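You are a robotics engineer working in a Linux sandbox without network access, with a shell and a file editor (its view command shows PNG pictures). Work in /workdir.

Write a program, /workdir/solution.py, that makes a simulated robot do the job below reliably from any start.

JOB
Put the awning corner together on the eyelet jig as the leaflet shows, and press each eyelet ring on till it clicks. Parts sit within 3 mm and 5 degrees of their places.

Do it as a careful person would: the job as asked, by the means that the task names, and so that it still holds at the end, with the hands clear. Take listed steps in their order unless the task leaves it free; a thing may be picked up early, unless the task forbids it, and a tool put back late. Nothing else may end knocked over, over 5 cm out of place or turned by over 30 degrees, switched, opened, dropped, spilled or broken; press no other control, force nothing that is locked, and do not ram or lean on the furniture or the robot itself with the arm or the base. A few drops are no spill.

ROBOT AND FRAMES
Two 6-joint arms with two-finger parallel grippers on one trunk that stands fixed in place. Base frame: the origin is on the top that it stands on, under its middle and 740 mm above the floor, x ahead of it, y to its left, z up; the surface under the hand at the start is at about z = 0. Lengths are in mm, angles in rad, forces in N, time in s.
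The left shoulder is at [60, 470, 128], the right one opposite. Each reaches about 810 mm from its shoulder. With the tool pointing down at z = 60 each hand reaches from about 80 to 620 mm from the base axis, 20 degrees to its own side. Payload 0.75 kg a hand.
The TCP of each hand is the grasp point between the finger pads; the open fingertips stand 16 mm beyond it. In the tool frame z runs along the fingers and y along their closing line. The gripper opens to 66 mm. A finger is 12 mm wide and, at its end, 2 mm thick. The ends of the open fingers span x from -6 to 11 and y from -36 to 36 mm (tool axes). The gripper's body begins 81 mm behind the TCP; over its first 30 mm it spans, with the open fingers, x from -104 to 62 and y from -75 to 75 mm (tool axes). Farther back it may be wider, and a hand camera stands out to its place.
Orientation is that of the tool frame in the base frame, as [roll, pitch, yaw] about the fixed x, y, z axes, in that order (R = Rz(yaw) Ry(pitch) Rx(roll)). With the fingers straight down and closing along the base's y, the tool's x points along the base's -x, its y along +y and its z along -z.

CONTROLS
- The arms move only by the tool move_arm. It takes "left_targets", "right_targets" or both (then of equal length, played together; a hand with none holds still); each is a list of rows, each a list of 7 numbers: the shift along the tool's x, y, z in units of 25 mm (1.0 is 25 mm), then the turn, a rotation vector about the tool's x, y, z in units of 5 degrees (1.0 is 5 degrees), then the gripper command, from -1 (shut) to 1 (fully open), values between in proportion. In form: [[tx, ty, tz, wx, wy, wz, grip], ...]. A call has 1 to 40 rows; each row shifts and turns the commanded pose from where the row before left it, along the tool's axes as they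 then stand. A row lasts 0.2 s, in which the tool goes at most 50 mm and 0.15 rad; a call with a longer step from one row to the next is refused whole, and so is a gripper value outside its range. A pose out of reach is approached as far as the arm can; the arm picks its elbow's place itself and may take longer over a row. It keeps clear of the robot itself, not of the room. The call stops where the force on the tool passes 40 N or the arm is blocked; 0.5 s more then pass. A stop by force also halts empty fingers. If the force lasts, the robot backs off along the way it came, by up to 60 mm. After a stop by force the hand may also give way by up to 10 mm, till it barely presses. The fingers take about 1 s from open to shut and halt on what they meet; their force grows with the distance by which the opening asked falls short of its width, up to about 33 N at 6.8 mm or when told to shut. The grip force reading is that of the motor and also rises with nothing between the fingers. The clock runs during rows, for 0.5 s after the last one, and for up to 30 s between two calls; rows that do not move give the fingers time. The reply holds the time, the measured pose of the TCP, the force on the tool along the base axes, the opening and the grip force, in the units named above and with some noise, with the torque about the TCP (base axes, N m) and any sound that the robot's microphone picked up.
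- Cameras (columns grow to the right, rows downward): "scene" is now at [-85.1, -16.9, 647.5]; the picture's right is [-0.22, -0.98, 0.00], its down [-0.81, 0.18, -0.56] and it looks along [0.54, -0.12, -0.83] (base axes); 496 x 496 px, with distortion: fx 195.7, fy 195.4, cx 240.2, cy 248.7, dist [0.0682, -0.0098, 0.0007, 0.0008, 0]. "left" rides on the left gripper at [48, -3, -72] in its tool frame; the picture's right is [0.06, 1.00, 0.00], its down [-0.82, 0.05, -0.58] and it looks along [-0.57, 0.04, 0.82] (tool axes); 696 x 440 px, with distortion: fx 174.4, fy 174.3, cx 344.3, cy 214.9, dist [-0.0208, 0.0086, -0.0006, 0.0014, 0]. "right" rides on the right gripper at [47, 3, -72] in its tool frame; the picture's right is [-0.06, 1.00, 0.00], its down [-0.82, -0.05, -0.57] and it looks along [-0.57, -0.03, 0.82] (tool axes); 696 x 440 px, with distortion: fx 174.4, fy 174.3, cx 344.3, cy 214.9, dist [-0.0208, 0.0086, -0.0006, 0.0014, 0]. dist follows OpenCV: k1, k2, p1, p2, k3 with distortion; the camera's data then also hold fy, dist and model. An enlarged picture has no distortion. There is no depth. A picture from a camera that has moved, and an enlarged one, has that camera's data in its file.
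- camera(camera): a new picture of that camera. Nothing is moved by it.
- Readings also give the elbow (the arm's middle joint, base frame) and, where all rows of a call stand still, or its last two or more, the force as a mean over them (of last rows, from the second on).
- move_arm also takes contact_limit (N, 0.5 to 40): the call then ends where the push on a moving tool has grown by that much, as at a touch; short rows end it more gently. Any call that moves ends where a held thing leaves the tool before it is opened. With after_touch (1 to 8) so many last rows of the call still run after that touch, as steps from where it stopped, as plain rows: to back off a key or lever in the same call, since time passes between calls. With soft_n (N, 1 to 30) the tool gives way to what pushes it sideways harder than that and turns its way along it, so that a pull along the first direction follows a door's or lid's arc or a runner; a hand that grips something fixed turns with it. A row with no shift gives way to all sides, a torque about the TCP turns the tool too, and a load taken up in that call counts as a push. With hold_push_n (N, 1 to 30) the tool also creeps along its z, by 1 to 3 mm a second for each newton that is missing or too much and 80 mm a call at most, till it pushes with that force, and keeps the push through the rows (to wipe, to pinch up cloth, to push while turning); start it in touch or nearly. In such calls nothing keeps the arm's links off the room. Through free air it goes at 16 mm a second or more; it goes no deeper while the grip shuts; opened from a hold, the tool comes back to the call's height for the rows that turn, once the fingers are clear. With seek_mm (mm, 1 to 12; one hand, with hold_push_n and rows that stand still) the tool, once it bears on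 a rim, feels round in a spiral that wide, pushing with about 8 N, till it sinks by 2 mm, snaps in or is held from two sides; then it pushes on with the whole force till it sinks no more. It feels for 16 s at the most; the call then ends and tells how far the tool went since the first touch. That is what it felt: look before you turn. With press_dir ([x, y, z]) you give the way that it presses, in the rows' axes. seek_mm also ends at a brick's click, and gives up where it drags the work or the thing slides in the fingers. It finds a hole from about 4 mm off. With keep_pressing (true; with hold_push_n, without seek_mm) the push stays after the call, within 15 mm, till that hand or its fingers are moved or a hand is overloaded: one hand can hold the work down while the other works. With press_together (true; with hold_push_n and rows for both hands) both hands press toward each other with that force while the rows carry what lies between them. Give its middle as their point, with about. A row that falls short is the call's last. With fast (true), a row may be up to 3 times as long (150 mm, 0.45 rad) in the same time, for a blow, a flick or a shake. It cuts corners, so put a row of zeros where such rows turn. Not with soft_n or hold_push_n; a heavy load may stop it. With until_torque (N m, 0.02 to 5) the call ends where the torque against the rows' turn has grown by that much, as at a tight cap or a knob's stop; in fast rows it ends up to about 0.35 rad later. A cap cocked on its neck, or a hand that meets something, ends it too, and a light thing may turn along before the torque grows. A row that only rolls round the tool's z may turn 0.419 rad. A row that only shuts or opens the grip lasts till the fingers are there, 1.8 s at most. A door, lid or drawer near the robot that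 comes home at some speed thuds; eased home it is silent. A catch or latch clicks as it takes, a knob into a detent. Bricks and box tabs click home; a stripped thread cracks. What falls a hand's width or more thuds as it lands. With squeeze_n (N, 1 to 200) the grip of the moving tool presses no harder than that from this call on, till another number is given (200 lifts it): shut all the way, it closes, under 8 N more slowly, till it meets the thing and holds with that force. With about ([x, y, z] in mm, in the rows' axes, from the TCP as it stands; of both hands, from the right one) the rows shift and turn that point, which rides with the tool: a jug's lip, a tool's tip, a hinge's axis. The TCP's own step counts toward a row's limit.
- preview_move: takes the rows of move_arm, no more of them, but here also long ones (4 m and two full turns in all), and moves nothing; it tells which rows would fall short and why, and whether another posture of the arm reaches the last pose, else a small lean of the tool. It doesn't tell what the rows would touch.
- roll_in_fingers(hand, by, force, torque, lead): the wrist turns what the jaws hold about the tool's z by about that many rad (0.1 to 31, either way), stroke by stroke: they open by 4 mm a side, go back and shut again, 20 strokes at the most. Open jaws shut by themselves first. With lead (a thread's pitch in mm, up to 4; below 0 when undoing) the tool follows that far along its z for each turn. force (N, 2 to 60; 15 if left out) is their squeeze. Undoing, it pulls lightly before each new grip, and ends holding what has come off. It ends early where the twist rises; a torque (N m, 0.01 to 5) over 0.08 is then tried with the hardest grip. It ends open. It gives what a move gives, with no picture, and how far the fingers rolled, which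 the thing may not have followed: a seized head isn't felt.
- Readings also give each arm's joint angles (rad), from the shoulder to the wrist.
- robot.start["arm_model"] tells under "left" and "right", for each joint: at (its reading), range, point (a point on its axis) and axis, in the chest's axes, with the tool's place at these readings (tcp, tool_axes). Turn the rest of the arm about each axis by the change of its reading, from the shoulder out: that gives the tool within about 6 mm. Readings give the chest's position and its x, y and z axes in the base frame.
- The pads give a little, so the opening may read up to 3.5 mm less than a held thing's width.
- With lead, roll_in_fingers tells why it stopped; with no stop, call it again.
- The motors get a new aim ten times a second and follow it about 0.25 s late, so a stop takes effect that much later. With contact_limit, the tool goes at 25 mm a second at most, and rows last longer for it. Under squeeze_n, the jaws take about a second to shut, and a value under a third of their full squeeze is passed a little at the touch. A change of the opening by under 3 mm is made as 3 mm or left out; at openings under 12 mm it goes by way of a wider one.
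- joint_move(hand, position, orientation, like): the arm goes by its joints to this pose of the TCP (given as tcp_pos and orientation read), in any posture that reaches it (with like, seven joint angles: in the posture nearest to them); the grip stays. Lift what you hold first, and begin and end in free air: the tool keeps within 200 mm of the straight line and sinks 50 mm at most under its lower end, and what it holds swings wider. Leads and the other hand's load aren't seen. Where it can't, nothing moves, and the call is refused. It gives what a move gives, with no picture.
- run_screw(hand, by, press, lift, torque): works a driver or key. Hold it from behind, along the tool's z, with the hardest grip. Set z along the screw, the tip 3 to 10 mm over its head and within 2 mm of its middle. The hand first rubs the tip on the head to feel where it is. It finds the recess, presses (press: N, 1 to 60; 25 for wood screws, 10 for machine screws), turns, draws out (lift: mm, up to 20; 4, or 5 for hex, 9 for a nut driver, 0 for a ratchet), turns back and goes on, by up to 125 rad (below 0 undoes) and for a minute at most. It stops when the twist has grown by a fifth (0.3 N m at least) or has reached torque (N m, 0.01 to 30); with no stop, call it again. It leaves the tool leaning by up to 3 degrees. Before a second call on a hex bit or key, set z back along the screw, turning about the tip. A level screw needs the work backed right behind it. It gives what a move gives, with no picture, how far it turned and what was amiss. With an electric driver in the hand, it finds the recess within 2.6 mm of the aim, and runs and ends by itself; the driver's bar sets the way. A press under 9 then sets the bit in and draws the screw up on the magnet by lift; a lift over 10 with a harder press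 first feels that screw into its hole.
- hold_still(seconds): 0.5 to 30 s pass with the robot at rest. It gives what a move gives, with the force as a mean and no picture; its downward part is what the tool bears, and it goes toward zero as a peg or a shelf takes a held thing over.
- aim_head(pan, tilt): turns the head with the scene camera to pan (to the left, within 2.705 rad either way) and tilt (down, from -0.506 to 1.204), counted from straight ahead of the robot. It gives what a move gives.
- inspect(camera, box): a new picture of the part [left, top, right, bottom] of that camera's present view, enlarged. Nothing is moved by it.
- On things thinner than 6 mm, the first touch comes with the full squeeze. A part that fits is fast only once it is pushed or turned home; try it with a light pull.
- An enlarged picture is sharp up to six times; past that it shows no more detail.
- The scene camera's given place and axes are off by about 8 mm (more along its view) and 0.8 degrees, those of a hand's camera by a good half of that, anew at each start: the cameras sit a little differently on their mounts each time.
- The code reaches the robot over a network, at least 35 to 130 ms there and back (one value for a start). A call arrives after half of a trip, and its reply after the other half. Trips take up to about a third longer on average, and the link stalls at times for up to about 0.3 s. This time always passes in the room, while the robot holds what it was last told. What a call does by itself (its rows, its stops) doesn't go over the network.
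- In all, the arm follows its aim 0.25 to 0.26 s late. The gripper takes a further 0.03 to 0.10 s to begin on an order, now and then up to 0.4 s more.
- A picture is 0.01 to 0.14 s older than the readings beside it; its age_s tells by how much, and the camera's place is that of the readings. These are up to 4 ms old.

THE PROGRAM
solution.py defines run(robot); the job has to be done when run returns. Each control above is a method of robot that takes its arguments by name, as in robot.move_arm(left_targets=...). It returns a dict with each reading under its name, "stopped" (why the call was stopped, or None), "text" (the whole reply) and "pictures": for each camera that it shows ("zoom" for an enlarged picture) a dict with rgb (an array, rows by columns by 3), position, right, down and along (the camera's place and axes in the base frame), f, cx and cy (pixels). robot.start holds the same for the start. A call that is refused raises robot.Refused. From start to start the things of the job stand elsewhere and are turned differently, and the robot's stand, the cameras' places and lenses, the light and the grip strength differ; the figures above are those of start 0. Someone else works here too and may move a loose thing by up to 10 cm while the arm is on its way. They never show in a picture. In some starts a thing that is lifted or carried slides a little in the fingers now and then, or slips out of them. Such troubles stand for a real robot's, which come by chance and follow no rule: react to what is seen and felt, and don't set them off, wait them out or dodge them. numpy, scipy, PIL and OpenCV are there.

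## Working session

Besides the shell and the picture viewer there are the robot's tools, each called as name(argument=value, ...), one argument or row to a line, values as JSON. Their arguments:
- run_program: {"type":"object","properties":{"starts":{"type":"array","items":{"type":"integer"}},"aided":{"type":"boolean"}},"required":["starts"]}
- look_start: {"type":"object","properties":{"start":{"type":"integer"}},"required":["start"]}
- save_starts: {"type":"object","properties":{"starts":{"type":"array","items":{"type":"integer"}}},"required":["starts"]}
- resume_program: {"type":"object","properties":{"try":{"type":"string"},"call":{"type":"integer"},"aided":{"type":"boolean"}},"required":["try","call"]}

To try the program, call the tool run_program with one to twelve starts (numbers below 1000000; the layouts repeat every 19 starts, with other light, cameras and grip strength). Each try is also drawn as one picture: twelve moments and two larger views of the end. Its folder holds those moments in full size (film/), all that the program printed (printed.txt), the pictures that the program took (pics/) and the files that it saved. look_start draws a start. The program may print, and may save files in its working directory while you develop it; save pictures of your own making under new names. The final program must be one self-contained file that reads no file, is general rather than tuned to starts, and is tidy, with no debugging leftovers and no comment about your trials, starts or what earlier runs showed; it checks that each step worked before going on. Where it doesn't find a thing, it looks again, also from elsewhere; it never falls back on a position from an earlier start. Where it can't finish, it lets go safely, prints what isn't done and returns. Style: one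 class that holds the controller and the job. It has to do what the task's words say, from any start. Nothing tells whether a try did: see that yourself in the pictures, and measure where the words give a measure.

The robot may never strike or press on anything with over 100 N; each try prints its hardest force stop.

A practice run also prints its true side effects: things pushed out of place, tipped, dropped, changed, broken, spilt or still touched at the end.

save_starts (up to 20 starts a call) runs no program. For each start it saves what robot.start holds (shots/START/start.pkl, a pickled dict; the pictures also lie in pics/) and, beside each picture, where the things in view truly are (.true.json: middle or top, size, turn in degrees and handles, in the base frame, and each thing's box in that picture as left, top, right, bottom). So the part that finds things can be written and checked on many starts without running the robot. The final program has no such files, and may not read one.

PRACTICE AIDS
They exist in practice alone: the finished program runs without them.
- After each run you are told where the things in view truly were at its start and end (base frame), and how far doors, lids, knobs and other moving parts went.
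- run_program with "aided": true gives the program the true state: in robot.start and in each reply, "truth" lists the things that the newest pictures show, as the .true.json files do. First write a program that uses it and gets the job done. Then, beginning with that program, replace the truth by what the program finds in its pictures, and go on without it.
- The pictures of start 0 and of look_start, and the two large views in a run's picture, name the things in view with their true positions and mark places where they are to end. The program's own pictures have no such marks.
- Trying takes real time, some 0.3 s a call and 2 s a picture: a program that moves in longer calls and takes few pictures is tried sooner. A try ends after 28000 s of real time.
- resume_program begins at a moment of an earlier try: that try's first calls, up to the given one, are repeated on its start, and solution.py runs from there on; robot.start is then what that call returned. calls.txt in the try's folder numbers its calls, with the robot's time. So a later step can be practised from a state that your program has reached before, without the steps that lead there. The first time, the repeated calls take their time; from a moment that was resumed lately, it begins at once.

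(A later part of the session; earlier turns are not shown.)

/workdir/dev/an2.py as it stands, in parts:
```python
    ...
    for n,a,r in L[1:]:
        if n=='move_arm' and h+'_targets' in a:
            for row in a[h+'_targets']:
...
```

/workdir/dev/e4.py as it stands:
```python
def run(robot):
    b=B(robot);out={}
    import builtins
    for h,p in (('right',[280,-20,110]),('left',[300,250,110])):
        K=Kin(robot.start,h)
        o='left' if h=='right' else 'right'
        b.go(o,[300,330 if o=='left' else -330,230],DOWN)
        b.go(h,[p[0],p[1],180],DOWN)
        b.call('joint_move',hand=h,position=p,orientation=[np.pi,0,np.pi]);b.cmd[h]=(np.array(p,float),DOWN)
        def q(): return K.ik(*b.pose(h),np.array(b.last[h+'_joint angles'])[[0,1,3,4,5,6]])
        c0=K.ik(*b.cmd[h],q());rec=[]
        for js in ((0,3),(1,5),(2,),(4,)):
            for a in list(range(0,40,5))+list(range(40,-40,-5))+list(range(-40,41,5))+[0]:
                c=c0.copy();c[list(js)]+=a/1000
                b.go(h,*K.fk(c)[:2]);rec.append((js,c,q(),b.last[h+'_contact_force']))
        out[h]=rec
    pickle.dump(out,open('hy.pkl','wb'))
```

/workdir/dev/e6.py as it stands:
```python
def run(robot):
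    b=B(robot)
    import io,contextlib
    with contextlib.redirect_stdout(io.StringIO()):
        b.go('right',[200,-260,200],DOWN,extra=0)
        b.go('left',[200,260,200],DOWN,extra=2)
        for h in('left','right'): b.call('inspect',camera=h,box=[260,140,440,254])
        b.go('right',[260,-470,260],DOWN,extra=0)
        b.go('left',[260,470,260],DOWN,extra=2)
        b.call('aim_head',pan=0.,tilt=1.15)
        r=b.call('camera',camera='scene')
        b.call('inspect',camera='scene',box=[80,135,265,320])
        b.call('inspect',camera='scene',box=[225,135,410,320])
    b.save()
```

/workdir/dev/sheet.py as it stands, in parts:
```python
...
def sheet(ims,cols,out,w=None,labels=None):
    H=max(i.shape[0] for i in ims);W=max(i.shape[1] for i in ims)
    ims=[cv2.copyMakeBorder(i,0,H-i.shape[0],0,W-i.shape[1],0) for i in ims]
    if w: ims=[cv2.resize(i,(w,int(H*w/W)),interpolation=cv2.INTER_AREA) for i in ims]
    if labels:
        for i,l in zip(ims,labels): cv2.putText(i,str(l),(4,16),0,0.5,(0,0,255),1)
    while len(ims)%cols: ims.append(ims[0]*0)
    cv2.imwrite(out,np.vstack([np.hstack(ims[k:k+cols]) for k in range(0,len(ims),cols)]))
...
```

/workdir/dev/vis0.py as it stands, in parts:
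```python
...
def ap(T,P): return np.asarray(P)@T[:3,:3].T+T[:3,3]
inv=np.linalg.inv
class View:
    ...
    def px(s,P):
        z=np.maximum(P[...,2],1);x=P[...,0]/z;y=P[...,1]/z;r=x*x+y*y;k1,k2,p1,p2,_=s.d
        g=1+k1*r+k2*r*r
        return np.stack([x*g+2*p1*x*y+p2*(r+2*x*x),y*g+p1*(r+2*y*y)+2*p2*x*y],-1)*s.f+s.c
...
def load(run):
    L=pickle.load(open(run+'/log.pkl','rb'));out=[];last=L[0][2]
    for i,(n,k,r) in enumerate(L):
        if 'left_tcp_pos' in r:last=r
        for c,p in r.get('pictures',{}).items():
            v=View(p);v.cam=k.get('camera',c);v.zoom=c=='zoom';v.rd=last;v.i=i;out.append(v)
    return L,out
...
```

run_program(
  starts=[10,11,12,13,14,15,16,17,18],
)

```text
start 10: the program ran to its end; ended at 11 s after 10 calls; force stops 0; side effects: none; picture: runs/011_start10/film.png
truly, at the start (base frame, mm): canvas corner patch middle [247.0, 264.0, 16.0], turned -86.0 degrees; leather wear strip middle [405.0, -399.0, 16.0], turned -56.0 degrees; eyelet barrel middle [151.0, 34.0, 9.0], turned 73.0 degrees; eyelet barrel middle [453.0, 75.0, 9.0], turned -8.0 degrees; eyelet barrel middle [237.0, -199.0, 9.0], turned 155.0 degrees; eyelet ring middle [104.0, -98.0, 4.0], turned 85.0 degrees; eyelet ring middle [218.0, -323.0, 4.0], turned -13.0 degrees; eyelet ring middle [434.0, -193.0, 4.0], turned -50.0 degrees; batten rest middle [407.0, -400.0, 7.0], turned -56.0 degrees; leaflet middle [605.0, -20.0, 133.0], turned -90.0 degrees; batten rest middle [249.0, 263.0, 7.0], turned -86.0 degrees
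truly, at the end (base frame, mm): canvas corner patch middle [247.0, 264.0, 16.0], turned -86.0 degrees; leather wear strip middle [405.0, -399.0, 16.0], turned -56.0 degrees; eyelet barrel middle [151.0, 34.0, 9.0], turned 73.0 degrees; eyelet barrel middle [453.0, 75.0, 9.0], turned -8.0 degrees; eyelet barrel middle [237.0, -199.0, 9.0], turned 155.0 degrees; eyelet ring middle [104.0, -98.0, 4.0], turned 85.0 degrees; eyelet ring middle [218.0, -323.0, 4.0], turned -13.0 degrees; eyelet ring middle [434.0, -193.0, 4.0], turned -50.0 degrees; batten rest middle [407.0, -400.0, 7.0], turned -56.0 degrees; batten rest middle [249.0, 263.0, 7.0], turned -86.0 degrees

start 11: the program ran to its end; ended at 11 s after 10 calls; force stops 0; side effects: none; picture: runs/011_start11/film.png
truly, at the start (base frame, mm): canvas corner patch middle [370.0, 267.0, 16.0], turned -76.0 degrees; leather wear strip middle [387.0, -376.0, 16.0], turned -75.0 degrees; eyelet barrel middle [130.0, 41.0, 9.0], turned -48.0 degrees; eyelet barrel middle [428.0, 94.0, 9.0], turned 42.0 degrees; eyelet barrel middle [339.0, 125.0, 9.0], turned 6.0 degrees; eyelet ring middle [273.0, -221.0, 4.0], turned -114.0 degrees; eyelet ring middle [171.0, -65.0, 4.0], turned -159.0 degrees; eyelet ring middle [478.0, -214.0, 4.0], turned -103.0 degrees; batten rest middle [371.0, 266.0, 7.0], turned -76.0 degrees; leaflet middle [590.0, 75.0, 133.0], turned -88.0 degrees; batten rest middle [389.0, -377.0, 7.0], turned -75.0 degrees
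truly, at the end (base frame, mm): canvas corner patch middle [370.0, 267.0, 16.0], turned -76.0 degrees; leather wear strip middle [387.0, -376.0, 16.0], turned -75.0 degrees; eyelet barrel middle [130.0, 41.0, 9.0], turned -48.0 degrees; eyelet barrel middle [428.0, 94.0, 9.0], turned 42.0 degrees; eyelet barrel middle [339.0, 125.0, 9.0], turned 6.0 degrees; eyelet ring middle [273.0, -221.0, 4.0], turned -114.0 degrees; eyelet ring middle [171.0, -65.0, 4.0], turned -159.0 degrees; eyelet ring middle [478.0, -214.0, 4.0], turned -103.0 degrees; batten rest middle [389.0, -377.0, 7.0], turned -75.0 degrees; batten rest middle [371.0, 266.0, 7.0], turned -76.0 degrees

start 12: the program ran to its end; ended at 11 s after 10 calls; force stops 0; side effects: none; picture: runs/011_start12/film.png
truly, at the start (base frame, mm): canvas corner patch middle [349.0, 213.0, 16.0], turned -92.0 degrees; leather wear strip middle [269.0, -456.0, 16.0], turned -87.0 degrees; eyelet barrel middle [389.0, 58.0, 9.0], turned -51.0 degrees; eyelet barrel middle [204.0, 153.0, 9.0], turned 140.0 degrees; eyelet barrel middle [410.0, -26.0, 9.0], turned -178.0 degrees; eyelet ring middle [138.0, -263.0, 4.0], turned 105.0 degrees; eyelet ring middle [401.0, -113.0, 4.0], turned -41.0 degrees; eyelet ring middle [298.0, -268.0, 4.0], turned 93.0 degrees; leaflet middle [549.0, -152.0, 133.0], turned -90.0 degrees; batten rest middle [350.0, 211.0, 7.0], turned -92.0 degrees; batten rest middle [271.0, -457.0, 7.0], turned -87.0 degrees
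truly, at the end (base frame, mm): canvas corner patch middle [349.0, 213.0, 16.0], turned -92.0 degrees; leather wear strip middle [269.0, -456.0, 16.0], turned -87.0 degrees; eyelet barrel middle [389.0, 58.0, 9.0], turned -51.0 degrees; eyelet barrel middle [204.0, 153.0, 9.0], turned 140.0 degrees; eyelet barrel middle [410.0, -26.0, 9.0], turned -178.0 degrees; eyelet ring middle [138.0, -263.0, 4.0], turned 105.0 degrees; eyelet ring middle [401.0, -113.0, 4.0], turned -41.0 degrees; eyelet ring middle [298.0, -268.0, 4.0], turned 93.0 degrees; batten rest middle [271.0, -457.0, 7.0], turned -87.0 degrees; batten rest middle [350.0, 211.0, 7.0], turned -92.0 degrees

start 13: the program ran to its end; ended at 10 s after 10 calls; force stops 0; side effects: none; picture: runs/011_start13/film.png
truly, at the start (base frame, mm): canvas corner patch middle [385.0, 295.0, 16.0], turned -112.0 degrees; leather wear strip middle [292.0, -406.0, 16.0], turned -115.0 degrees; eyelet barrel middle [471.0, 9.0, 9.0], turned 90.0 degrees; eyelet barrel middle [326.0, 105.0, 9.0], turned -6.0 degrees; eyelet barrel middle [145.0, 12.0, 9.0], turned -9.0 degrees; eyelet ring middle [279.0, -248.0, 4.0], turned -85.0 degrees; eyelet ring middle [449.0, -201.0, 4.0], turned 122.0 degrees; eyelet ring middle [448.0, 127.0, 4.0], turned 80.0 degrees; leaflet middle [611.0, -50.0, 133.0], turned -90.0 degrees; batten rest middle [293.0, -408.0, 7.0], turned -115.0 degrees; batten rest middle [385.0, 293.0, 7.0], turned -112.0 degrees
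truly, at the end (base frame, mm): canvas corner patch middle [385.0, 295.0, 16.0], turned -112.0 degrees; leather wear strip middle [292.0, -406.0, 16.0], turned -115.0 degrees; eyelet barrel middle [471.0, 9.0, 9.0], turned 90.0 degrees; eyelet barrel middle [326.0, 105.0, 9.0], turned -6.0 degrees; eyelet barrel middle [145.0, 12.0, 9.0], turned -9.0 degrees; eyelet ring middle [279.0, -248.0, 4.0], turned -85.0 degrees; eyelet ring middle [449.0, -201.0, 4.0], turned 122.0 degrees; eyelet ring middle [448.0, 127.0, 4.0], turned 80.0 degrees; batten rest middle [293.0, -408.0, 7.0], turned -115.0 degrees; batten rest middle [385.0, 293.0, 7.0], turned -112.0 degrees

start 14: the program ran to its end; ended at 11 s after 10 calls; force stops 0; side effects: none; picture: runs/011_start14/film.png
truly, at the start (base frame, mm): canvas corner patch middle [274.0, 315.0, 16.0], turned -109.0 degrees; leather wear strip middle [259.0, -354.0, 16.0], turned -54.0 degrees; eyelet barrel middle [138.0, 141.0, 9.0], turned -175.0 degrees; eyelet barrel middle [259.0, 129.0, 9.0], turned -164.0 degrees; eyelet barrel middle [3.0, 152.0, 9.0], turned 6.0 degrees; eyelet ring middle [366.0, -46.0, 4.0], turned -16.0 degrees; eyelet ring middle [337.0, 121.0, 4.0], turned 69.0 degrees; eyelet ring middle [311.0, -187.0, 4.0], turned 36.0 degrees; batten rest middle [275.0, 313.0, 7.0], turned -109.0 degrees; batten rest middle [261.0, -354.0, 7.0], turned -54.0 degrees
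truly, at the end (base frame, mm): canvas corner patch middle [274.0, 315.0, 16.0], turned -109.0 degrees; leather wear strip middle [259.0, -354.0, 16.0], turned -54.0 degrees; eyelet barrel middle [138.0, 141.0, 9.0], turned -175.0 degrees; eyelet barrel middle [259.0, 129.0, 9.0], turned -164.0 degrees; eyelet barrel middle [3.0, 152.0, 9.0], turned 6.0 degrees; eyelet ring middle [366.0, -46.0, 4.0], turned -16.0 degrees; eyelet ring middle [337.0, 121.0, 4.0], turned 69.0 degrees; eyelet ring middle [311.0, -187.0, 4.0], turned 36.0 degrees; batten rest middle [275.0, 313.0, 7.0], turned -109.0 degrees; batten rest middle [261.0, -354.0, 7.0], turned -54.0 degrees

start 15: the program ran to its end; ended at 11 s after 10 calls; force stops 0; side effects: none; picture: runs/011_start15/film.png
truly, at the start (base frame, mm): canvas corner patch middle [381.0, 203.0, 16.0], turned -78.0 degrees; leather wear strip middle [435.0, -411.0, 16.0], turned -93.0 degrees; eyelet barrel middle [240.0, 123.0, 9.0], turned 100.0 degrees; eyelet barrel middle [155.0, -57.0, 9.0], turned -81.0 degrees; eyelet barrel middle [336.0, 47.0, 9.0], turned -101.0 degrees; eyelet ring middle [456.0, -277.0, 4.0], turned 78.0 degrees; eyelet ring middle [192.0, -285.0, 4.0], turned 25.0 degrees; eyelet ring middle [469.0, -170.0, 4.0], turned 15.0 degrees; batten rest middle [382.0, 202.0, 7.0], turned -78.0 degrees; leaflet middle [611.0, -100.0, 133.0], turned -90.0 degrees; batten rest middle [436.0, -413.0, 7.0], turned -93.0 degrees
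truly, at the end (base frame, mm): canvas corner patch middle [381.0, 203.0, 16.0], turned -78.0 degrees; leather wear strip middle [435.0, -411.0, 16.0], turned -93.0 degrees; eyelet barrel middle [240.0, 123.0, 9.0], turned 100.0 degrees; eyelet barrel middle [155.0, -57.0, 9.0], turned -81.0 degrees; eyelet barrel middle [336.0, 47.0, 9.0], turned -101.0 degrees; eyelet ring middle [456.0, -277.0, 4.0], turned 78.0 degrees; eyelet ring middle [192.0, -285.0, 4.0], turned 25.0 degrees; eyelet ring middle [469.0, -170.0, 4.0], turned 15.0 degrees; batten rest middle [436.0, -413.0, 7.0], turned -93.0 degrees; batten rest middle [382.0, 202.0, 7.0], turned -78.0 degrees

start 16: the program ran to its end; ended at 11 s after 10 calls; force stops 0; side effects: none; picture: runs/011_start16/film.png
truly, at the start (base frame, mm): canvas corner patch middle [236.0, 259.0, 16.0], turned -108.0 degrees; leather wear strip middle [312.0, -445.0, 16.0], turned -84.0 degrees; eyelet barrel middle [413.0, -235.0, 9.0], turned 168.0 degrees; eyelet barrel middle [382.0, 93.0, 9.0], turned 151.0 degrees; eyelet barrel middle [244.0, 79.0, 9.0], turned -34.0 degrees; eyelet ring middle [416.0, -116.0, 4.0], turned -40.0 degrees; eyelet ring middle [24.0, -169.0, 4.0], turned -71.0 degrees; eyelet ring middle [340.0, -261.0, 4.0], turned -177.0 degrees; batten rest middle [237.0, 257.0, 7.0], turned -108.0 degrees; leaflet middle [561.0, -100.0, 133.0], turned -90.0 degrees; batten rest middle [314.0, -446.0, 7.0], turned -84.0 degrees
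truly, at the end (base frame, mm): canvas corner patch middle [236.0, 259.0, 16.0], turned -108.0 degrees; leather wear strip middle [312.0, -445.0, 16.0], turned -84.0 degrees; eyelet barrel middle [413.0, -235.0, 9.0], turned 168.0 degrees; eyelet barrel middle [382.0, 93.0, 9.0], turned 151.0 degrees; eyelet barrel middle [244.0, 79.0, 9.0], turned -34.0 degrees; eyelet ring middle [416.0, -116.0, 4.0], turned -40.0 degrees; eyelet ring middle [24.0, -169.0, 4.0], turned -71.0 degrees; eyelet ring middle [340.0, -261.0, 4.0], turned -177.0 degrees; batten rest middle [314.0, -446.0, 7.0], turned -84.0 degrees; batten rest middle [237.0, 257.0, 7.0], turned -108.0 degrees

start 17: the program ran to its end; ended at 11 s after 10 calls; force stops 0; side effects: none; picture: runs/011_start17/film.png
truly, at the start (base frame, mm): canvas corner patch middle [404.0, 238.0, 16.0], turned -88.0 degrees; leather wear strip middle [295.0, -460.0, 16.0], turned -77.0 degrees; eyelet barrel middle [82.0, -64.0, 9.0], turned -103.0 degrees; eyelet barrel middle [209.0, 122.0, 9.0], turned -117.0 degrees; eyelet barrel middle [312.0, 63.0, 9.0], turned 70.0 degrees; eyelet ring middle [148.0, -299.0, 4.0], turned 45.0 degrees; eyelet ring middle [370.0, -270.0, 4.0], turned 114.0 degrees; eyelet ring middle [404.0, -182.0, 4.0], turned 177.0 degrees; batten rest middle [405.0, 236.0, 7.0], turned -88.0 degrees; leaflet middle [566.0, -118.0, 133.0], turned -91.0 degrees; batten rest middle [297.0, -462.0, 7.0], turned -77.0 degrees
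truly, at the end (base frame, mm): canvas corner patch middle [404.0, 238.0, 16.0], turned -88.0 degrees; leather wear strip middle [295.0, -460.0, 16.0], turned -77.0 degrees; eyelet barrel middle [82.0, -64.0, 9.0], turned -103.0 degrees; eyelet barrel middle [209.0, 122.0, 9.0], turned -117.0 degrees; eyelet barrel middle [312.0, 63.0, 9.0], turned 70.0 degrees; eyelet ring middle [148.0, -299.0, 4.0], turned 45.0 degrees; eyelet ring middle [370.0, -270.0, 4.0], turned 114.0 degrees; eyelet ring middle [404.0, -182.0, 4.0], turned 177.0 degrees; batten rest middle [297.0, -462.0, 7.0], turned -77.0 degrees; batten rest middle [405.0, 236.0, 7.0], turned -88.0 degrees

start 18: the program ran to its end; ended at 10 s after 10 calls; force stops 0; side effects: none; picture: runs/011_start18/film.png
truly, at the start (base frame, mm): canvas corner patch middle [201.0, 216.0, 16.0], turned -65.0 degrees; leather wear strip middle [339.0, -458.0, 16.0], turned -96.0 degrees; eyelet barrel middle [382.0, 105.0, 9.0], turned 130.0 degrees; eyelet barrel middle [77.0, -73.0, 9.0], turned -79.0 degrees; eyelet barrel middle [389.0, -80.0, 9.0], turned -123.0 degrees; eyelet ring middle [89.0, -233.0, 4.0], turned 17.0 degrees; eyelet ring middle [394.0, -209.0, 4.0], turned -122.0 degrees; eyelet ring middle [257.0, -243.0, 4.0], turned 105.0 degrees; leaflet middle [560.0, -21.0, 133.0], turned -88.0 degrees; batten rest middle [203.0, 215.0, 7.0], turned -65.0 degrees; batten rest middle [340.0, -459.0, 7.0], turned -96.0 degrees
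truly, at the end (base frame, mm): canvas corner patch middle [201.0, 216.0, 16.0], turned -65.0 degrees; leather wear strip middle [339.0, -458.0, 16.0], turned -96.0 degrees; eyelet barrel middle [382.0, 105.0, 9.0], turned 130.0 degrees; eyelet barrel middle [77.0, -73.0, 9.0], turned -79.0 degrees; eyelet barrel middle [389.0, -80.0, 9.0], turned -123.0 degrees; eyelet ring middle [89.0, -233.0, 4.0], turned 17.0 degrees; eyelet ring middle [394.0, -209.0, 4.0], turned -122.0 degrees; eyelet ring middle [257.0, -243.0, 4.0], turned 105.0 degrees; batten rest middle [340.0, -459.0, 7.0], turned -96.0 degrees; batten rest middle [203.0, 215.0, 7.0], turned -65.0 degrees
```

```bash
cd /workdir; cat > dev/o1.py <<'E'
import sys,glob;sys.path.insert(0,'dev')
from vis0 import *;from sheet import sheet
ims=[]
runs=sorted(glob.glob('runs/01[01]_start*'),key=lambda r:int(r.split('start')[1])%19)
X,Y=np.meshgrid(np.arange(620,-80,-2.),np.arange(560,-620,-2.),indexing='ij');P=np.stack([X,Y,X*0+8],-1)
for r in runs:
    L,V=load(r);Z=[v for v in V if v.zoom and v.cam=='scene'];o=[]
    for v in Z:
        u=v.px(ap(inv(v.T),P)).astype(np.float32);o.append(cv2.remap(v.rgb,u[...,0],u[...,1],cv2.INTER_LINEAR))
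    ims.append(np.where((Y>0)[...,None],o[0],o[1])[...,::-1].copy())
sheet(ims,4,'dev/a.png',500,list(range(19)))
E
python3 dev/o1.py
```

```text
(no output)
```

View /workdir/dev/a.png

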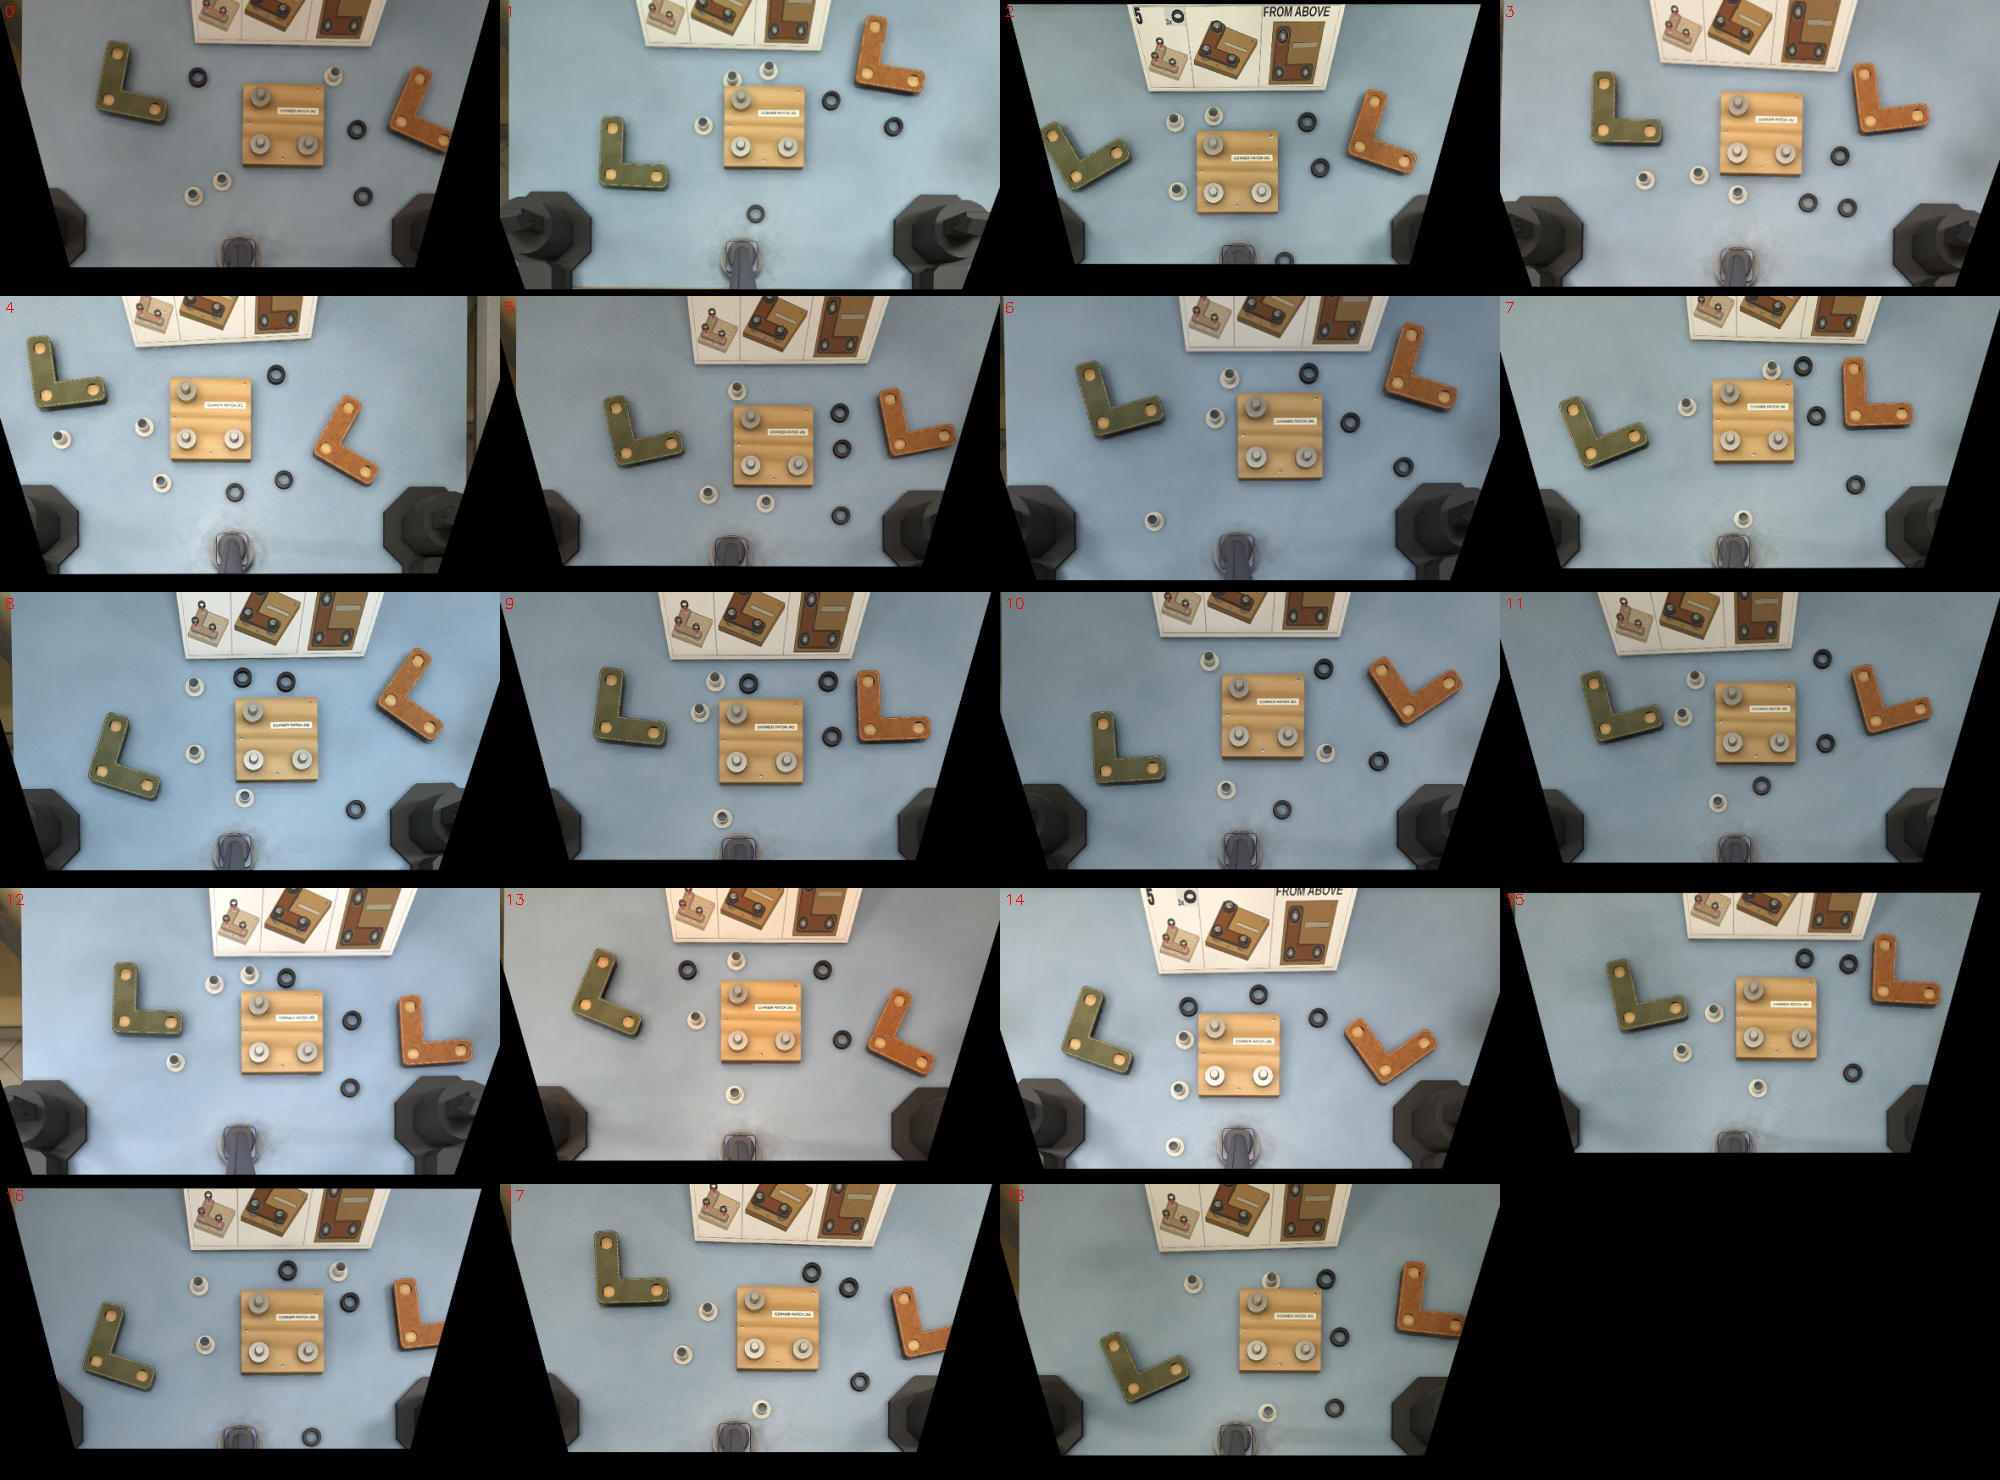

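```bash
cd /workdir; cat > dev/o2.py <<'E'
import sys,glob,json;sys.path.insert(0,'dev')
from vis0 import *;from sheet import sheet
np.set_printoptions(precision=2,suppress=True,linewidth=200)
runs=sorted(glob.glob('runs/01[01]_start*'),key=lambda r:int(r.split('start')[1])%19)
X,Y=np.meshgrid(np.arange(620,-80,-2.),np.arange(560,-620,-2.),indexing='ij');P=np.stack([X,Y,X*0+8],-1)
from scipy.cluster.vq import kmeans2
for k,r in enumerate(runs):
    L,V=load(r);Z=[v for v in V if v.zoom and v.cam=='scene'];o=[];bgs=[]
    for v in Z:
        u=v.px(ap(inv(v.T),P)).astype(np.float32);im=cv2.remap(v.rgb,u[...,0],u[...,1],cv2.INTER_LINEAR)
        bg=np.median(im[im.sum(2)>0],0);bgs.append(bg);o.append(np.log((im+8.)/(bg+8)))
    l=np.where((Y>0)[...,None],o[0],o[1])
    T=json.load(open(glob.glob(f'shots/{k}/pics/*scene*.true.json')[0]))['things'];out={}
    for t in T:
        c=t['centre'];d=np.hypot(X-c[0],Y-c[1]);n=t['name'].split()
        if n[0] in('canvas','leather'):
            q=l[(d<75)&(l[...,0]-l[...,2]>.35)&(l[...,2]>-2.5)];out[n[0]]=np.median(q,0)
        elif n[-1]=='ring':
            q=l[d<40];out['ring']=np.median(q[np.argsort(q.sum(1))[:150]],0)
        elif n[-1]=='barrel':
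            q=l[d<35];out['barrel']=np.median(q[np.argsort(-q[:,0])[:150]],0)
        elif n[0]=='leaflet':
            q=l[(abs(X-c[0]+60)<25)&(abs(Y-c[1])<180)];out['leaf']=np.median(q[np.argsort(-q.sum(1))[:len(q)//2]],0)
    q=l[(abs(X-290)<120)&(abs(Y+30)<130)&(l[...,0]-l[...,2]>.7)];out['wood']=np.median(q,0)
    print(k,bgs[0],*[f'{a} {out.get(a)}' for a in('canvas','leather','wood','ring','barrel','leaf')])
E
python3 dev/o2.py
```

```text
0 [126. 131. 131.] canvas [-0.4  -0.54 -0.93] leather [ 0.04 -0.48 -1.06] wood [ 0.26 -0.03 -0.49] ring [-0.98 -1.04 -1.11] barrel [0.32 0.2  0.07] leaf [0.39 0.26 0.14]
1 [152. 172. 175.] canvas [-0.33 -0.46 -0.84] leather [ 0.05 -0.46 -1.04] wood [ 0.26 -0.04 -0.5 ] ring [-1.1  -1.13 -1.19] barrel [ 0.34  0.1  -0.25] leaf [0.37 0.25 0.13]
2 [145. 160. 160.] canvas [-0.36 -0.46 -0.83] leather [ 0.04 -0.45 -0.99] wood [ 0.2  -0.09 -0.55] ring [-1.38 -1.39 -1.45] barrel [0.28 0.17 0.06] leaf [0.39 0.29 0.17]
3 [166. 175. 178.] canvas [-0.35 -0.46 -0.86] leather [ 0.07 -0.42 -0.98] wood [ 0.26 -0.04 -0.51] ring [-0.98 -1.06 -1.1 ] barrel [0.3  0.19 0.06] leaf [0.35 0.24 0.13]
4 [176. 192. 198.] canvas [-0.35 -0.47 -0.86] leather [ 0.1  -0.39 -0.94] wood [ 0.25 -0.06 -0.51] ring [-0.84 -0.89 -0.93] barrel [0.3  0.18 0.06] leaf None
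5 [134. 142. 144.] canvas [-0.38 -0.51 -0.9 ] leather [ 0.03 -0.45 -1.  ] wood [ 0.25 -0.04 -0.51] ring [-1.07 -1.13 -1.18] barrel [0.31 0.2  0.08] leaf [0.37 0.28 0.16]
6 [129. 144. 155.] canvas [-0.41 -0.54 -0.92] leather [ 0.04 -0.47 -1.03] wood [ 0.29 -0.01 -0.46] ring [-1.19 -1.23 -1.22] barrel [0.35 0.22 0.09] leaf [0.37 0.25 0.13]
7 [151. 166. 167.] canvas [-0.37 -0.5  -0.89] leather [ 0.06 -0.46 -1.01] wood [ 0.27 -0.03 -0.48] ring [-1.06 -1.1  -1.14] barrel [0.39 0.28 0.18] leaf [0.38 0.27 0.17]
8 [140. 164. 178.] canvas [-0.34 -0.46 -0.83] leather [ 0.06 -0.43 -0.97] wood [ 0.22 -0.07 -0.53] ring [-1.08 -1.09 -1.11] barrel [0.38 0.25 0.12] leaf [0.36 0.26 0.15]
9 [134. 147. 153.] canvas [-0.38 -0.51 -0.89] leather [ 0.05 -0.46 -1.  ] wood [ 0.25 -0.04 -0.5 ] ring [-1.46 -1.49 -1.5 ] barrel [0.35 0.22 0.09] leaf [0.38 0.27 0.16]
10 [121. 136. 142.] canvas [-0.33 -0.47 -0.84] leather [ 0.06 -0.46 -1.01] wood [ 0.27 -0.03 -0.48] ring [-1.42 -1.45 -1.46] barrel [0.31 0.21 0.08] leaf [0.44 0.3  0.19]
11 [122. 136. 140.] canvas [-0.37 -0.49 -0.87] leather [ 0.06 -0.46 -1.01] wood [ 0.28 -0.02 -0.48] ring [-1.16 -1.26 -1.3 ] barrel [0.3  0.18 0.04] leaf [0.38 0.25 0.13]
12 [173. 191. 205.] canvas [-0.39 -0.51 -0.88] leather [ 0.05 -0.44 -0.96] wood [ 0.24 -0.05 -0.5 ] ring [-1.14 -1.18 -1.17] barrel [0.34 0.25 0.15] leaf [0.4  0.29 0.2 ]
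13 [173. 173. 168.] canvas [-0.38 -0.51 -0.89] leather [ 0.05 -0.47 -1.03] wood [ 0.3  -0.01 -0.46] ring [-1.06 -1.17 -1.24] barrel [0.37 0.29 0.2 ] leaf [0.37 0.25 0.14]
14 [178. 188. 192.] canvas [-0.33 -0.45 -0.82] leather [ 0.08 -0.41 -0.95] wood [ 0.22 -0.08 -0.51] ring [-1.07 -1.13 -1.15] barrel [0.34 0.25 0.16] leaf None
15 [144. 156. 158.] canvas [-0.4  -0.52 -0.91] leather [ 0.01 -0.52 -1.1 ] wood [ 0.29 -0.01 -0.46] ring [-1.18 -1.25 -1.26] barrel [0.38 0.26 0.13] leaf [0.42 0.3  0.19]
16 [134. 146. 153.] canvas [-0.36 -0.47 -0.85] leather [ 0.09 -0.38 -0.9 ] wood [ 0.15 -0.13 -0.6 ] ring [-1.36 -1.37 -1.39] barrel [0.39 0.27 0.14] leaf [0.34 0.24 0.11]
17 [154. 163. 165.] canvas [-0.38 -0.51 -0.9 ] leather [ 0.05 -0.44 -0.97] wood [ 0.22 -0.08 -0.54] ring [-1.48 -1.54 -1.58] barrel [0.35 0.23 0.1 ] leaf [0.33 0.23 0.12]
18 [135. 144. 141.] canvas [-0.38 -0.5  -0.89] leather [ 0.02 -0.51 -1.11] wood [ 0.31  0.01 -0.44] ring [-1.14 -1.17 -1.2 ] barrel [ 0.37  0.1  -0.32] leaf [0.41 0.3  0.19]
```

```bash
cd /workdir; cat runs/010_start2/pics/*zoom.json runs/010_start2/pics/*scene.json; echo; python3 - <<'E'
import pickle,numpy as np
L=pickle.load(open('runs/010_start2/log.pkl','rb'))
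print(L[0][2].keys()); print(L[0][2]['pictures']['left'].keys());print(L[2][2]['text']); print(L[3][2]['text']);print(L[7][2].keys())
print(L[0][2]['arm_model']['left'])
E
```

```text
{"position": [154.5, 256.5, 269.7], "right": [-0.0607, 0.9981, 0.0086], "down": [0.8131, 0.0444, 0.5805], "along": [0.579, 0.0422, -0.8142], "f": 668.5, "cx": 326.7, "cy": 289.4, "age_s": 0.036}{"position": [149.5, -258.4, 272.4], "right": [0.0571, 0.9983, 0.003], "down": [0.8148, -0.0482, 0.5776], "along": [0.5769, -0.0305, -0.8163], "f": 668.5, "cx": 326.7, "cy": 289.4, "age_s": 0.035}{"position": [-96.0, -0.0, 635.5], "right": [-0.0005, -1.0, 0.0], "down": [-0.9123, 0.0005, -0.4095], "along": [0.4095, -0.0002, -0.9123], "f": 676.4, "cx": 426.0, "cy": 303.9, "age_s": 0.019}{"position": [-96.0, -0.0, 635.5], "right": [-0.0005, -1.0, 0.0], "down": [-0.9123, 0.0005, -0.4095], "along": [0.4095, -0.0002, -0.9123], "f": 676.1, "cx": 45.5, "cy": 304.0, "age_s": 0.035}{"position": [-97.3, 3.2, 634.6], "right": [0.0516, -0.9987, 0.0], "down": [-0.917, -0.0474, -0.396], "along": [0.3954, 0.0204, -0.9183], "f": 250.0, "cx": 240.2, "cy": 248.7, "fy": 249.6, "dist": [0.0682, -0.0098, 0.0007, 0.0008, 0], "model": "radial", "age_s": 0.03}{"position": [-96.0, -0.0, 635.5], "right": [-0.0005, -1.0, 0.0], "down": [-0.9123, 0.0005, -0.4095], "along": [0.4095, -0.0002, -0.9123], "f": 250.0, "cx": 240.2, "cy": 248.7, "fy": 249.6, "dist": [0.0682, -0.0098, 0.0007, 0.0008, 0], "model": "radial", "age_s": 0.026}
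dict_keys(['stopped', 'text', 'time_s', 'left_tcp_pos', 'left_orientation', 'left_contact_force', 'left_torque', 'left_finger_gap', 'left_gripper_force', 'left_joint angles', 'left_elbow', 'right_tcp_pos', 'right_orientation', 'right_contact_force', 'right_torque', 'right_finger_gap', 'right_gripper_force', 'right_joint angles', 'right_elbow', 'chest position', 'chest axes', 'head pan, tilt', 'pictures', 'arm_model'])
dict_keys(['position', 'right', 'down', 'along', 'f', 'cx', 'cy', 'fy', 'dist', 'model', 'age_s', 'rgb'])
time_s: 4.9
left_tcp_pos: [202.7, 260.0, 197.9]
left_orientation: [3.133, 0.006, 3.141]
left_contact_force: [2.0, -0.7, 0.4]
left_mean force: [1.83, -2.11, 1.02]
left_torque: [0.04, 0.03, -0.04]
left_finger_gap: 66.0
left_gripper_force: 0.0
left_joint angles: [0.981, -0.339, 0.0, 2.019, -0.009, 1.464, 0.981]
left_elbow: [36.0, 505.9, 431.0]
right_tcp_pos: [197.9, -261.3, 200.0]
right_orientation: [3.138, 0.003, -3.14]
right_contact_force: [0.6, 2.6, 1.0]
right_mean force: [1.09, 2.41, 1.01]
right_torque: [-0.03, -0.01, -0.04]
right_finger_gap: 66.0
right_gripper_force: 0.0
right_joint angles: [0.988, -0.356, 0.0, 2.028, 0.0, 1.466, 0.984]
right_elbow: [33.1, -510.9, 430.0]
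left joints allow a turn about the tool's z of: [4.014, -1.92]
chest position: [-0.0, -0.1, 128.0]
chest axes: [[1.0, 0.0, 0.0], [0.0, 1.0, 0.0], [0.0, 0.0, 1.0]]
head pan, tilt: [0.052, 1.164]
3.83 times; it has an f, cx and cy of its own
dict_keys(['stopped', 'text', 'time_s', 'left_tcp_pos', 'left_orientation', 'left_contact_force', 'left_torque', 'left_finger_gap', 'left_gripper_force', 'left_joint angles', 'left_elbow', 'right_tcp_pos', 'right_orientation', 'right_contact_force', 'right_torque', 'right_finger_gap', 'right_gripper_force', 'right_joint angles', 'right_elbow', 'chest position', 'chest axes', 'head pan, tilt', 'pictures'])
{'at': [0.25028, -0.00035, 0.0, 1.58581, -0.0014, 1.57725, 0.24819], 'range': [[-3.05433, 3.05433], [-1.81514, 1.22173], [0.0, 0.0], [0.03491, 3.10669], [-3.05433, 3.05433], [-1.8326, 2.19911], [-3.05433, 3.05433]], 'point': [[60.0, 470.0, -48.0], [60.0, 470.0, 0.0], [60.0, 470.0, 0.0], [117.6, 455.3, 300.1], [311.3, 405.7, 297.1], [408.2, 381.0, 295.7], [406.1, 381.7, 190.9]], 'axis': [[0.0, 0.0, -1.0], [0.2477, 0.9688, 0.0], [0.0, 0.0, 0.0], [0.2477, 0.9688, 0.0], [-0.9687, 0.2477, 0.0146], [0.2478, 0.9688, 0.0015], [0.02, -0.0066, 0.9998]], 'slides': [False, False, False, False, False, False, False], 'tcp': [404.3, 382.3, 96.0], 'tool_axes': [[-0.9998, 0.0013, 0.0192], [0.0014, 1.0, 0.0066], [-0.0192, 0.0066, -0.9998]]}
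```

```bash
mkdir -p /workdir/dev && cd /workdir && cat > dev/core.py <<'E'
"""Assembles the awning corner on the eyelet jig: barrels, canvas, leather, rings.

Poses are 4 x 4 matrices in the base frame, in mm. A hand's frame is the tool's, moved to the
middle of the fingertips. A part's frame lies under it, at its axis or its corner hole.
"""
from types import SimpleNamespace as Record

import cv2
import numpy as np
from numpy.linalg import inv, norm
from scipy.optimize import least_squares
from scipy.spatial.transform import Rotation

# Robot
JOINTS = [0, 1, 3, 4, 5, 6]
FINGERTIPS = np.array([2.85, 0, 16.5])
FULL_GAP = 66
SAG = np.array([0, -17, -8, 0, 0, 0]) / 1000           # command less angle, at rest
PLAY = np.array([5.5, 11, 8, 3, 3, 5]) / 1000          # half the width of the friction band
STIFFNESS = np.array([43, 265, 227, 10, 37, 10]) * 1000.
LEAST_ELBOW = 0.62
DOWN = np.diag([-1., 1, -1])

# Jig and parts
PITCH = 110
POSTS = np.array([[0, 0, 0], [PITCH, 0, 0], [0, -PITCH, 0]], float)
BOARD = (-39.5, 149.5, -149.5, 39.5)
LABEL = (77.4, 92.8, -137.2, -40.8)
BOARD_TOP, ANVIL_TOP, PIN_TOP = 16, 28, 39.2
BARREL_HEIGHT, FLANGE, RING_HEIGHT, SHEET = 16.5, 2, 8, 3
RIM, TUBE = 22, 13
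REST_TOP = 14
HALF_WIDTH = {'canvas': 28, 'leather': 26}
SEAT = {'barrel': ANVIL_TOP, 'canvas': ANVIL_TOP + FLANGE, 'leather': ANVIL_TOP + FLANGE + SHEET,
        'ring': ANVIL_TOP + FLANGE + 2 * SHEET}

# Colours as the logarithm of their ratio to the table's, and how colour changes across an edge
COLOURS = {'table': (0, 0, 0), 'shade': (-.35, -.36, -.38), 'canvas': (-.37, -.49, -.88),
           'leather': (.05, -.45, -1), 'wood': (.25, -.04, -.5), 'dark': (-1.15, -1.2, -1.22),
           'white': (.35, .23, .1)}
ANY, BRIGHTER, DARKER, BLUER = (0, 0, 0), (.4, .4, .4), (-.4, -.4, -.4), (-.7, 0, .7)
CELL = 2
MAP_X, MAP_Y = np.arange(-90, 620, CELL), np.arange(-660, 660, CELL)


def turn(vector):
    return cv2.Rodrigues(np.array(vector, float))[0]


def turn_of(matrix):
    return Rotation.from_matrix(matrix[:3, :3]).as_rotvec()


def pose(place=(0, 0, 0), axes=np.eye(3)):
    matrix = np.eye(4)
    matrix[:3, :3], matrix[:3, 3] = axes, place
    return matrix


def twist(six):
    return pose(six[:3], turn(six[3:]))


def twist_of(matrix):
    return np.r_[matrix[:3, 3], turn_of(matrix)]


def level(place, yaw=0.):
    return pose(place, turn([0, 0, yaw]))


def yaw_of(matrix):
    return np.arctan2(matrix[1, 0], matrix[0, 0])


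def apply(matrix, points):
    return np.asarray(points) @ matrix[:3, :3].T + matrix[:3, 3]


def raised(matrix, height):
    return pose([0, 0, height]) @ matrix


def project(view, points):
    """Pixels of points that are given in the camera's frame."""
    return points[..., :2] / np.maximum(points[..., 2:], 1) * view.f + view.centre


def sample(image, pixels):
    return cv2.remap(image, pixels.astype(np.float32), None, cv2.INTER_LINEAR,
                     borderMode=cv2.BORDER_REPLICATE)


def segment(start, end, change, count):
    """Edge rows: point, direction, and the change of colour toward the direction's right."""
    start, end = np.array(start, float), np.array(end, float)
    points = start + np.outer((np.arange(count) + .5) / count, end - start)
    return np.c_[points, np.tile(np.r_[(end - start) / norm(end - start), change], (count, 1))]


def circle(centre, radius, height, change, count=40):
    """Edge rows of a level circle; the change of colour counts outward."""
    angle = (np.arange(count) + .5) * 2 * np.pi / count
    cos, sin = np.cos(angle), np.sin(angle)
    return np.c_[centre[0] + radius * cos, centre[1] + radius * sin, height + 0 * cos,
                 -sin, cos, 0 * cos, np.tile(change, (count, 1))]


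def outline(corners, height, change, margin=0., spacing=5):
    """Edge rows of a level polygon that runs anticlockwise, less a margin at the corners."""
    rows = []
    for start, end in zip(corners, np.roll(corners, -1, 0)):
        length = norm(end - start)
        inset = (end - start) * margin / length
        rows.append(segment([*(start + inset), height], [*(end - inset), height], change,
                            max(3, int((length - 2 * margin) / spacing))))
    return np.vstack(rows)


def rectangle(x0, x1, y0, y1):
    return np.array([[x0, y0], [x1, y0], [x1, y1], [x0, y1]])


def corner_shape(half):
    far = PITCH + half
    return np.array([[-half, half], [-half, -far], [half, -far], [half, -half], [far, -half],
                     [far, half]], float)


def box_distance(points, x0, x1, y0, y1):
    x, y = points[..., 0], points[..., 1]
    dx, dy = np.maximum(x0 - x, x - x1), np.maximum(y0 - y, y - y1)
    return np.hypot(np.maximum(dx, 0), np.maximum(dy, 0)) + np.minimum(np.maximum(dx, dy), 0)


def corner_distance(points, half):
    return np.minimum(box_distance(points, -half, PITCH + half, -half, half),
                      box_distance(points, -half, half, -PITCH - half, half))


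def facing(edges, eye):
    """Whether the eye lies on the right of each level edge, where its outside is."""
    return (eye[0] - edges[:, 0]) * edges[:, 4] > (eye[1] - edges[:, 1]) * edges[:, 3]


def sight_line(edges, eye, height):
    """Where the lines from the edges to the eye pass the given height."""
    points = edges[:, :3]
    return points + (eye - points) * ((height - points[:, 2]) / (eye[2] - points[:, 2]))[:, None]


def unhidden(edges, eye, centre, radius, bottom, top):
    """The edges that an upright cylinder does not hide."""
    seen = np.ones(len(edges), bool)
    for height in np.linspace(bottom, top, 4):
        away = norm(sight_line(edges, eye, height)[:, :2] - centre[:2], axis=1)
        seen &= (edges[:, 2] > height - .1) | (away > radius)
    return edges[seen]


class AwningCorner:
    """The controller of both arms and the job that they do."""

    def __init__(self, robot):
        self.robot = robot
        self.reading = robot.start
        self.arms = [self.describe_arm(name) for name in ('left', 'right')]
        self.scene = None
        self.jig = None
        self.leaflet = None
        self.loose = []
        self.sightings = []
        self.placed = {'barrel': set(), 'canvas': set(), 'leather': set(), 'ring': set()}
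        self.sounds = []

    # ---------------------------------------------------------------- kinematics

    def describe_arm(self, name):
        model = self.robot.start['arm_model'][name]
        chest = pose(self.reading['chest position'], np.transpose(self.reading['chest axes']))
        axes = np.array(model['axis'])[JOINTS] @ chest[:3, :3].T
        tool_axes = Rotation.from_matrix(np.transpose(model['tool_axes'])).as_matrix()
        arm = Record(name=name, axes=axes / norm(axes, axis=1)[:, None],
                     points=apply(chest, np.array(model['point'])[JOINTS]),
                     home=np.array(model['at'])[JOINTS], limits=np.array(model['range'])[JOINTS],
                     hand=chest @ pose(model['tcp'], tool_axes) @ pose(FINGERTIPS),
                     error=np.zeros(12), sag=SAG.copy(), command=None, grip=1., parked=False,
                     lens=self.view_of(self.robot.start['pictures'][name]), mount=np.eye(4),
                     held=None)
        arm.side = np.sign(arm.points[0, 1])
        arm.camera = inv(self.read_pose(arm)) @ arm.lens.pose
        return arm

    @staticmethod
    def forward(arm, joints):
        """The hand's pose and its Jacobian."""
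        chain, axes, points = np.eye(4), [], []
        for axis, point, angle in zip(arm.axes, arm.points, joints - arm.home):
            axes.append(chain[:3, :3] @ axis)
            points.append(apply(chain, point))
            step = turn(axis * angle)
            chain = chain @ pose(point - step @ point, step)
        hand = chain @ arm.hand
        return hand, np.vstack([np.cross(axes, hand[:3, 3] - points).T, np.transpose(axes)])

    def inverse(self, arm, goal, joints):
        for _ in range(40):
            hand, jacobian = self.forward(arm, joints)
            miss = np.r_[goal[:3, 3] - hand[:3, 3], turn_of(goal @ inv(hand))]
            step = np.linalg.lstsq(jacobian, miss, rcond=None)[0]
            joints = joints + step / max(1, np.abs(step).max() / .3)
            if np.abs(step).max() < 1e-5:
                return joints
        return None

    def read_pose(self, arm):
        axes = Rotation.from_euler('xyz', self.reading[arm.name + '_orientation']).as_matrix()
        return pose(self.reading[arm.name + '_tcp_pos'], axes) @ pose(FINGERTIPS)

    def joints(self, arm):
        rough = np.array(self.reading[arm.name + '_joint angles'])[JOINTS]
        fine = self.inverse(arm, self.read_pose(arm), rough)
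        return rough if fine is None else fine

    def true_pose(self, arm, joints=None, error=None):
        """Where the hand truly is, given the errors of the joints' zeros and of the hand's seat."""
        joints = self.joints(arm) if joints is None else joints
        error = arm.error if error is None else error
        return self.forward(arm, joints + error[:6])[0] @ twist(error[6:])

    def joints_for(self, arm, goal):
        """The readings at which the hand truly has this pose, or None if it is out of reach."""
        out = goal[:2, 3] - arm.points[0, :2]
        waist = np.arctan2(out[1], out[0])
        roll = (yaw_of(goal @ pose(axes=DOWN)) - waist + np.pi) % (2 * np.pi) - np.pi
        seed = np.array([-arm.side * waist, .2, 1.2, 0, 1.7, roll * np.sign(arm.axes[5, 2])])
        joints = self.inverse(arm, goal @ inv(twist(arm.error[6:])), seed)
        if joints is None:
            return None
        joints = joints - arm.error[:6]
        within = (joints > arm.limits[:, 0] + .1) & (joints < arm.limits[:, 1] - .1)
        return joints if within.all() and joints[2] > LEAST_ELBOW - .25 else None

    # ---------------------------------------------------------------- motion

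    def call(self, control, **arguments):
        reply = getattr(self.robot, control)(**arguments)
        if 'time_s' in reply and 'left_tcp_pos' in reply:
            self.reading = reply
        return reply

    def gap(self, arm):
        return self.reading[arm.name + '_finger_gap']

    def anchor(self, arm, joints):
        """Goes by the joints, which leaves the commanded pose known."""
        tool = self.forward(arm, joints)[0] @ pose(-FINGERTIPS)
        self.call('joint_move', hand=arm.name, position=tool[:3, 3].tolist(),
                  orientation=Rotation.from_matrix(tool[:3, :3]).as_euler('xyz').tolist(),
                  like=np.insert(joints, 2, 0).tolist())
        arm.command = joints

    def send(self, arm, commands, rest=0, **options):
        """Plays commanded joint angles as rows; tells whether all of them ran."""
        rows, tool = [], self.forward(arm, arm.command)[0] @ pose(-FINGERTIPS)
        for joints in commands:
            goal = self.forward(arm, joints)[0] @ pose(-FINGERTIPS)
            step = twist_of(inv(tool) @ goal)
            count = int(max(norm(step[:3]) / 48, norm(step[3:]) / .145)) + 1
            for index in range(count):
                part = twist_of(inv(tool) @ goal) / (count - index)
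                rows.append([*(part[:3] / 25), *(part[3:] / np.radians(5)), arm.grip])
                tool = tool @ twist(part)
            arm.command = joints
        rows += [[0] * 6 + [arm.grip]] * rest
        for first in range(0, len(rows), 40):
            batch = np.array(rows[first:first + 40], float).tolist()
            reply = self.call('move_arm', **{arm.name + '_targets': batch}, **options)
            if reply['stopped'] or 'out of reach' in reply['text']:
                self.recover(arm)
                return False
        return True

    def recover(self, arm):
        """After a stop: rises a little and takes up the commanded pose afresh."""
        self.call('move_arm', **{arm.name + '_targets': [[0, 0, -.8, 0, 0, 0, arm.grip]] * 3})
        self.anchor(arm, self.joints(arm) + arm.sag)

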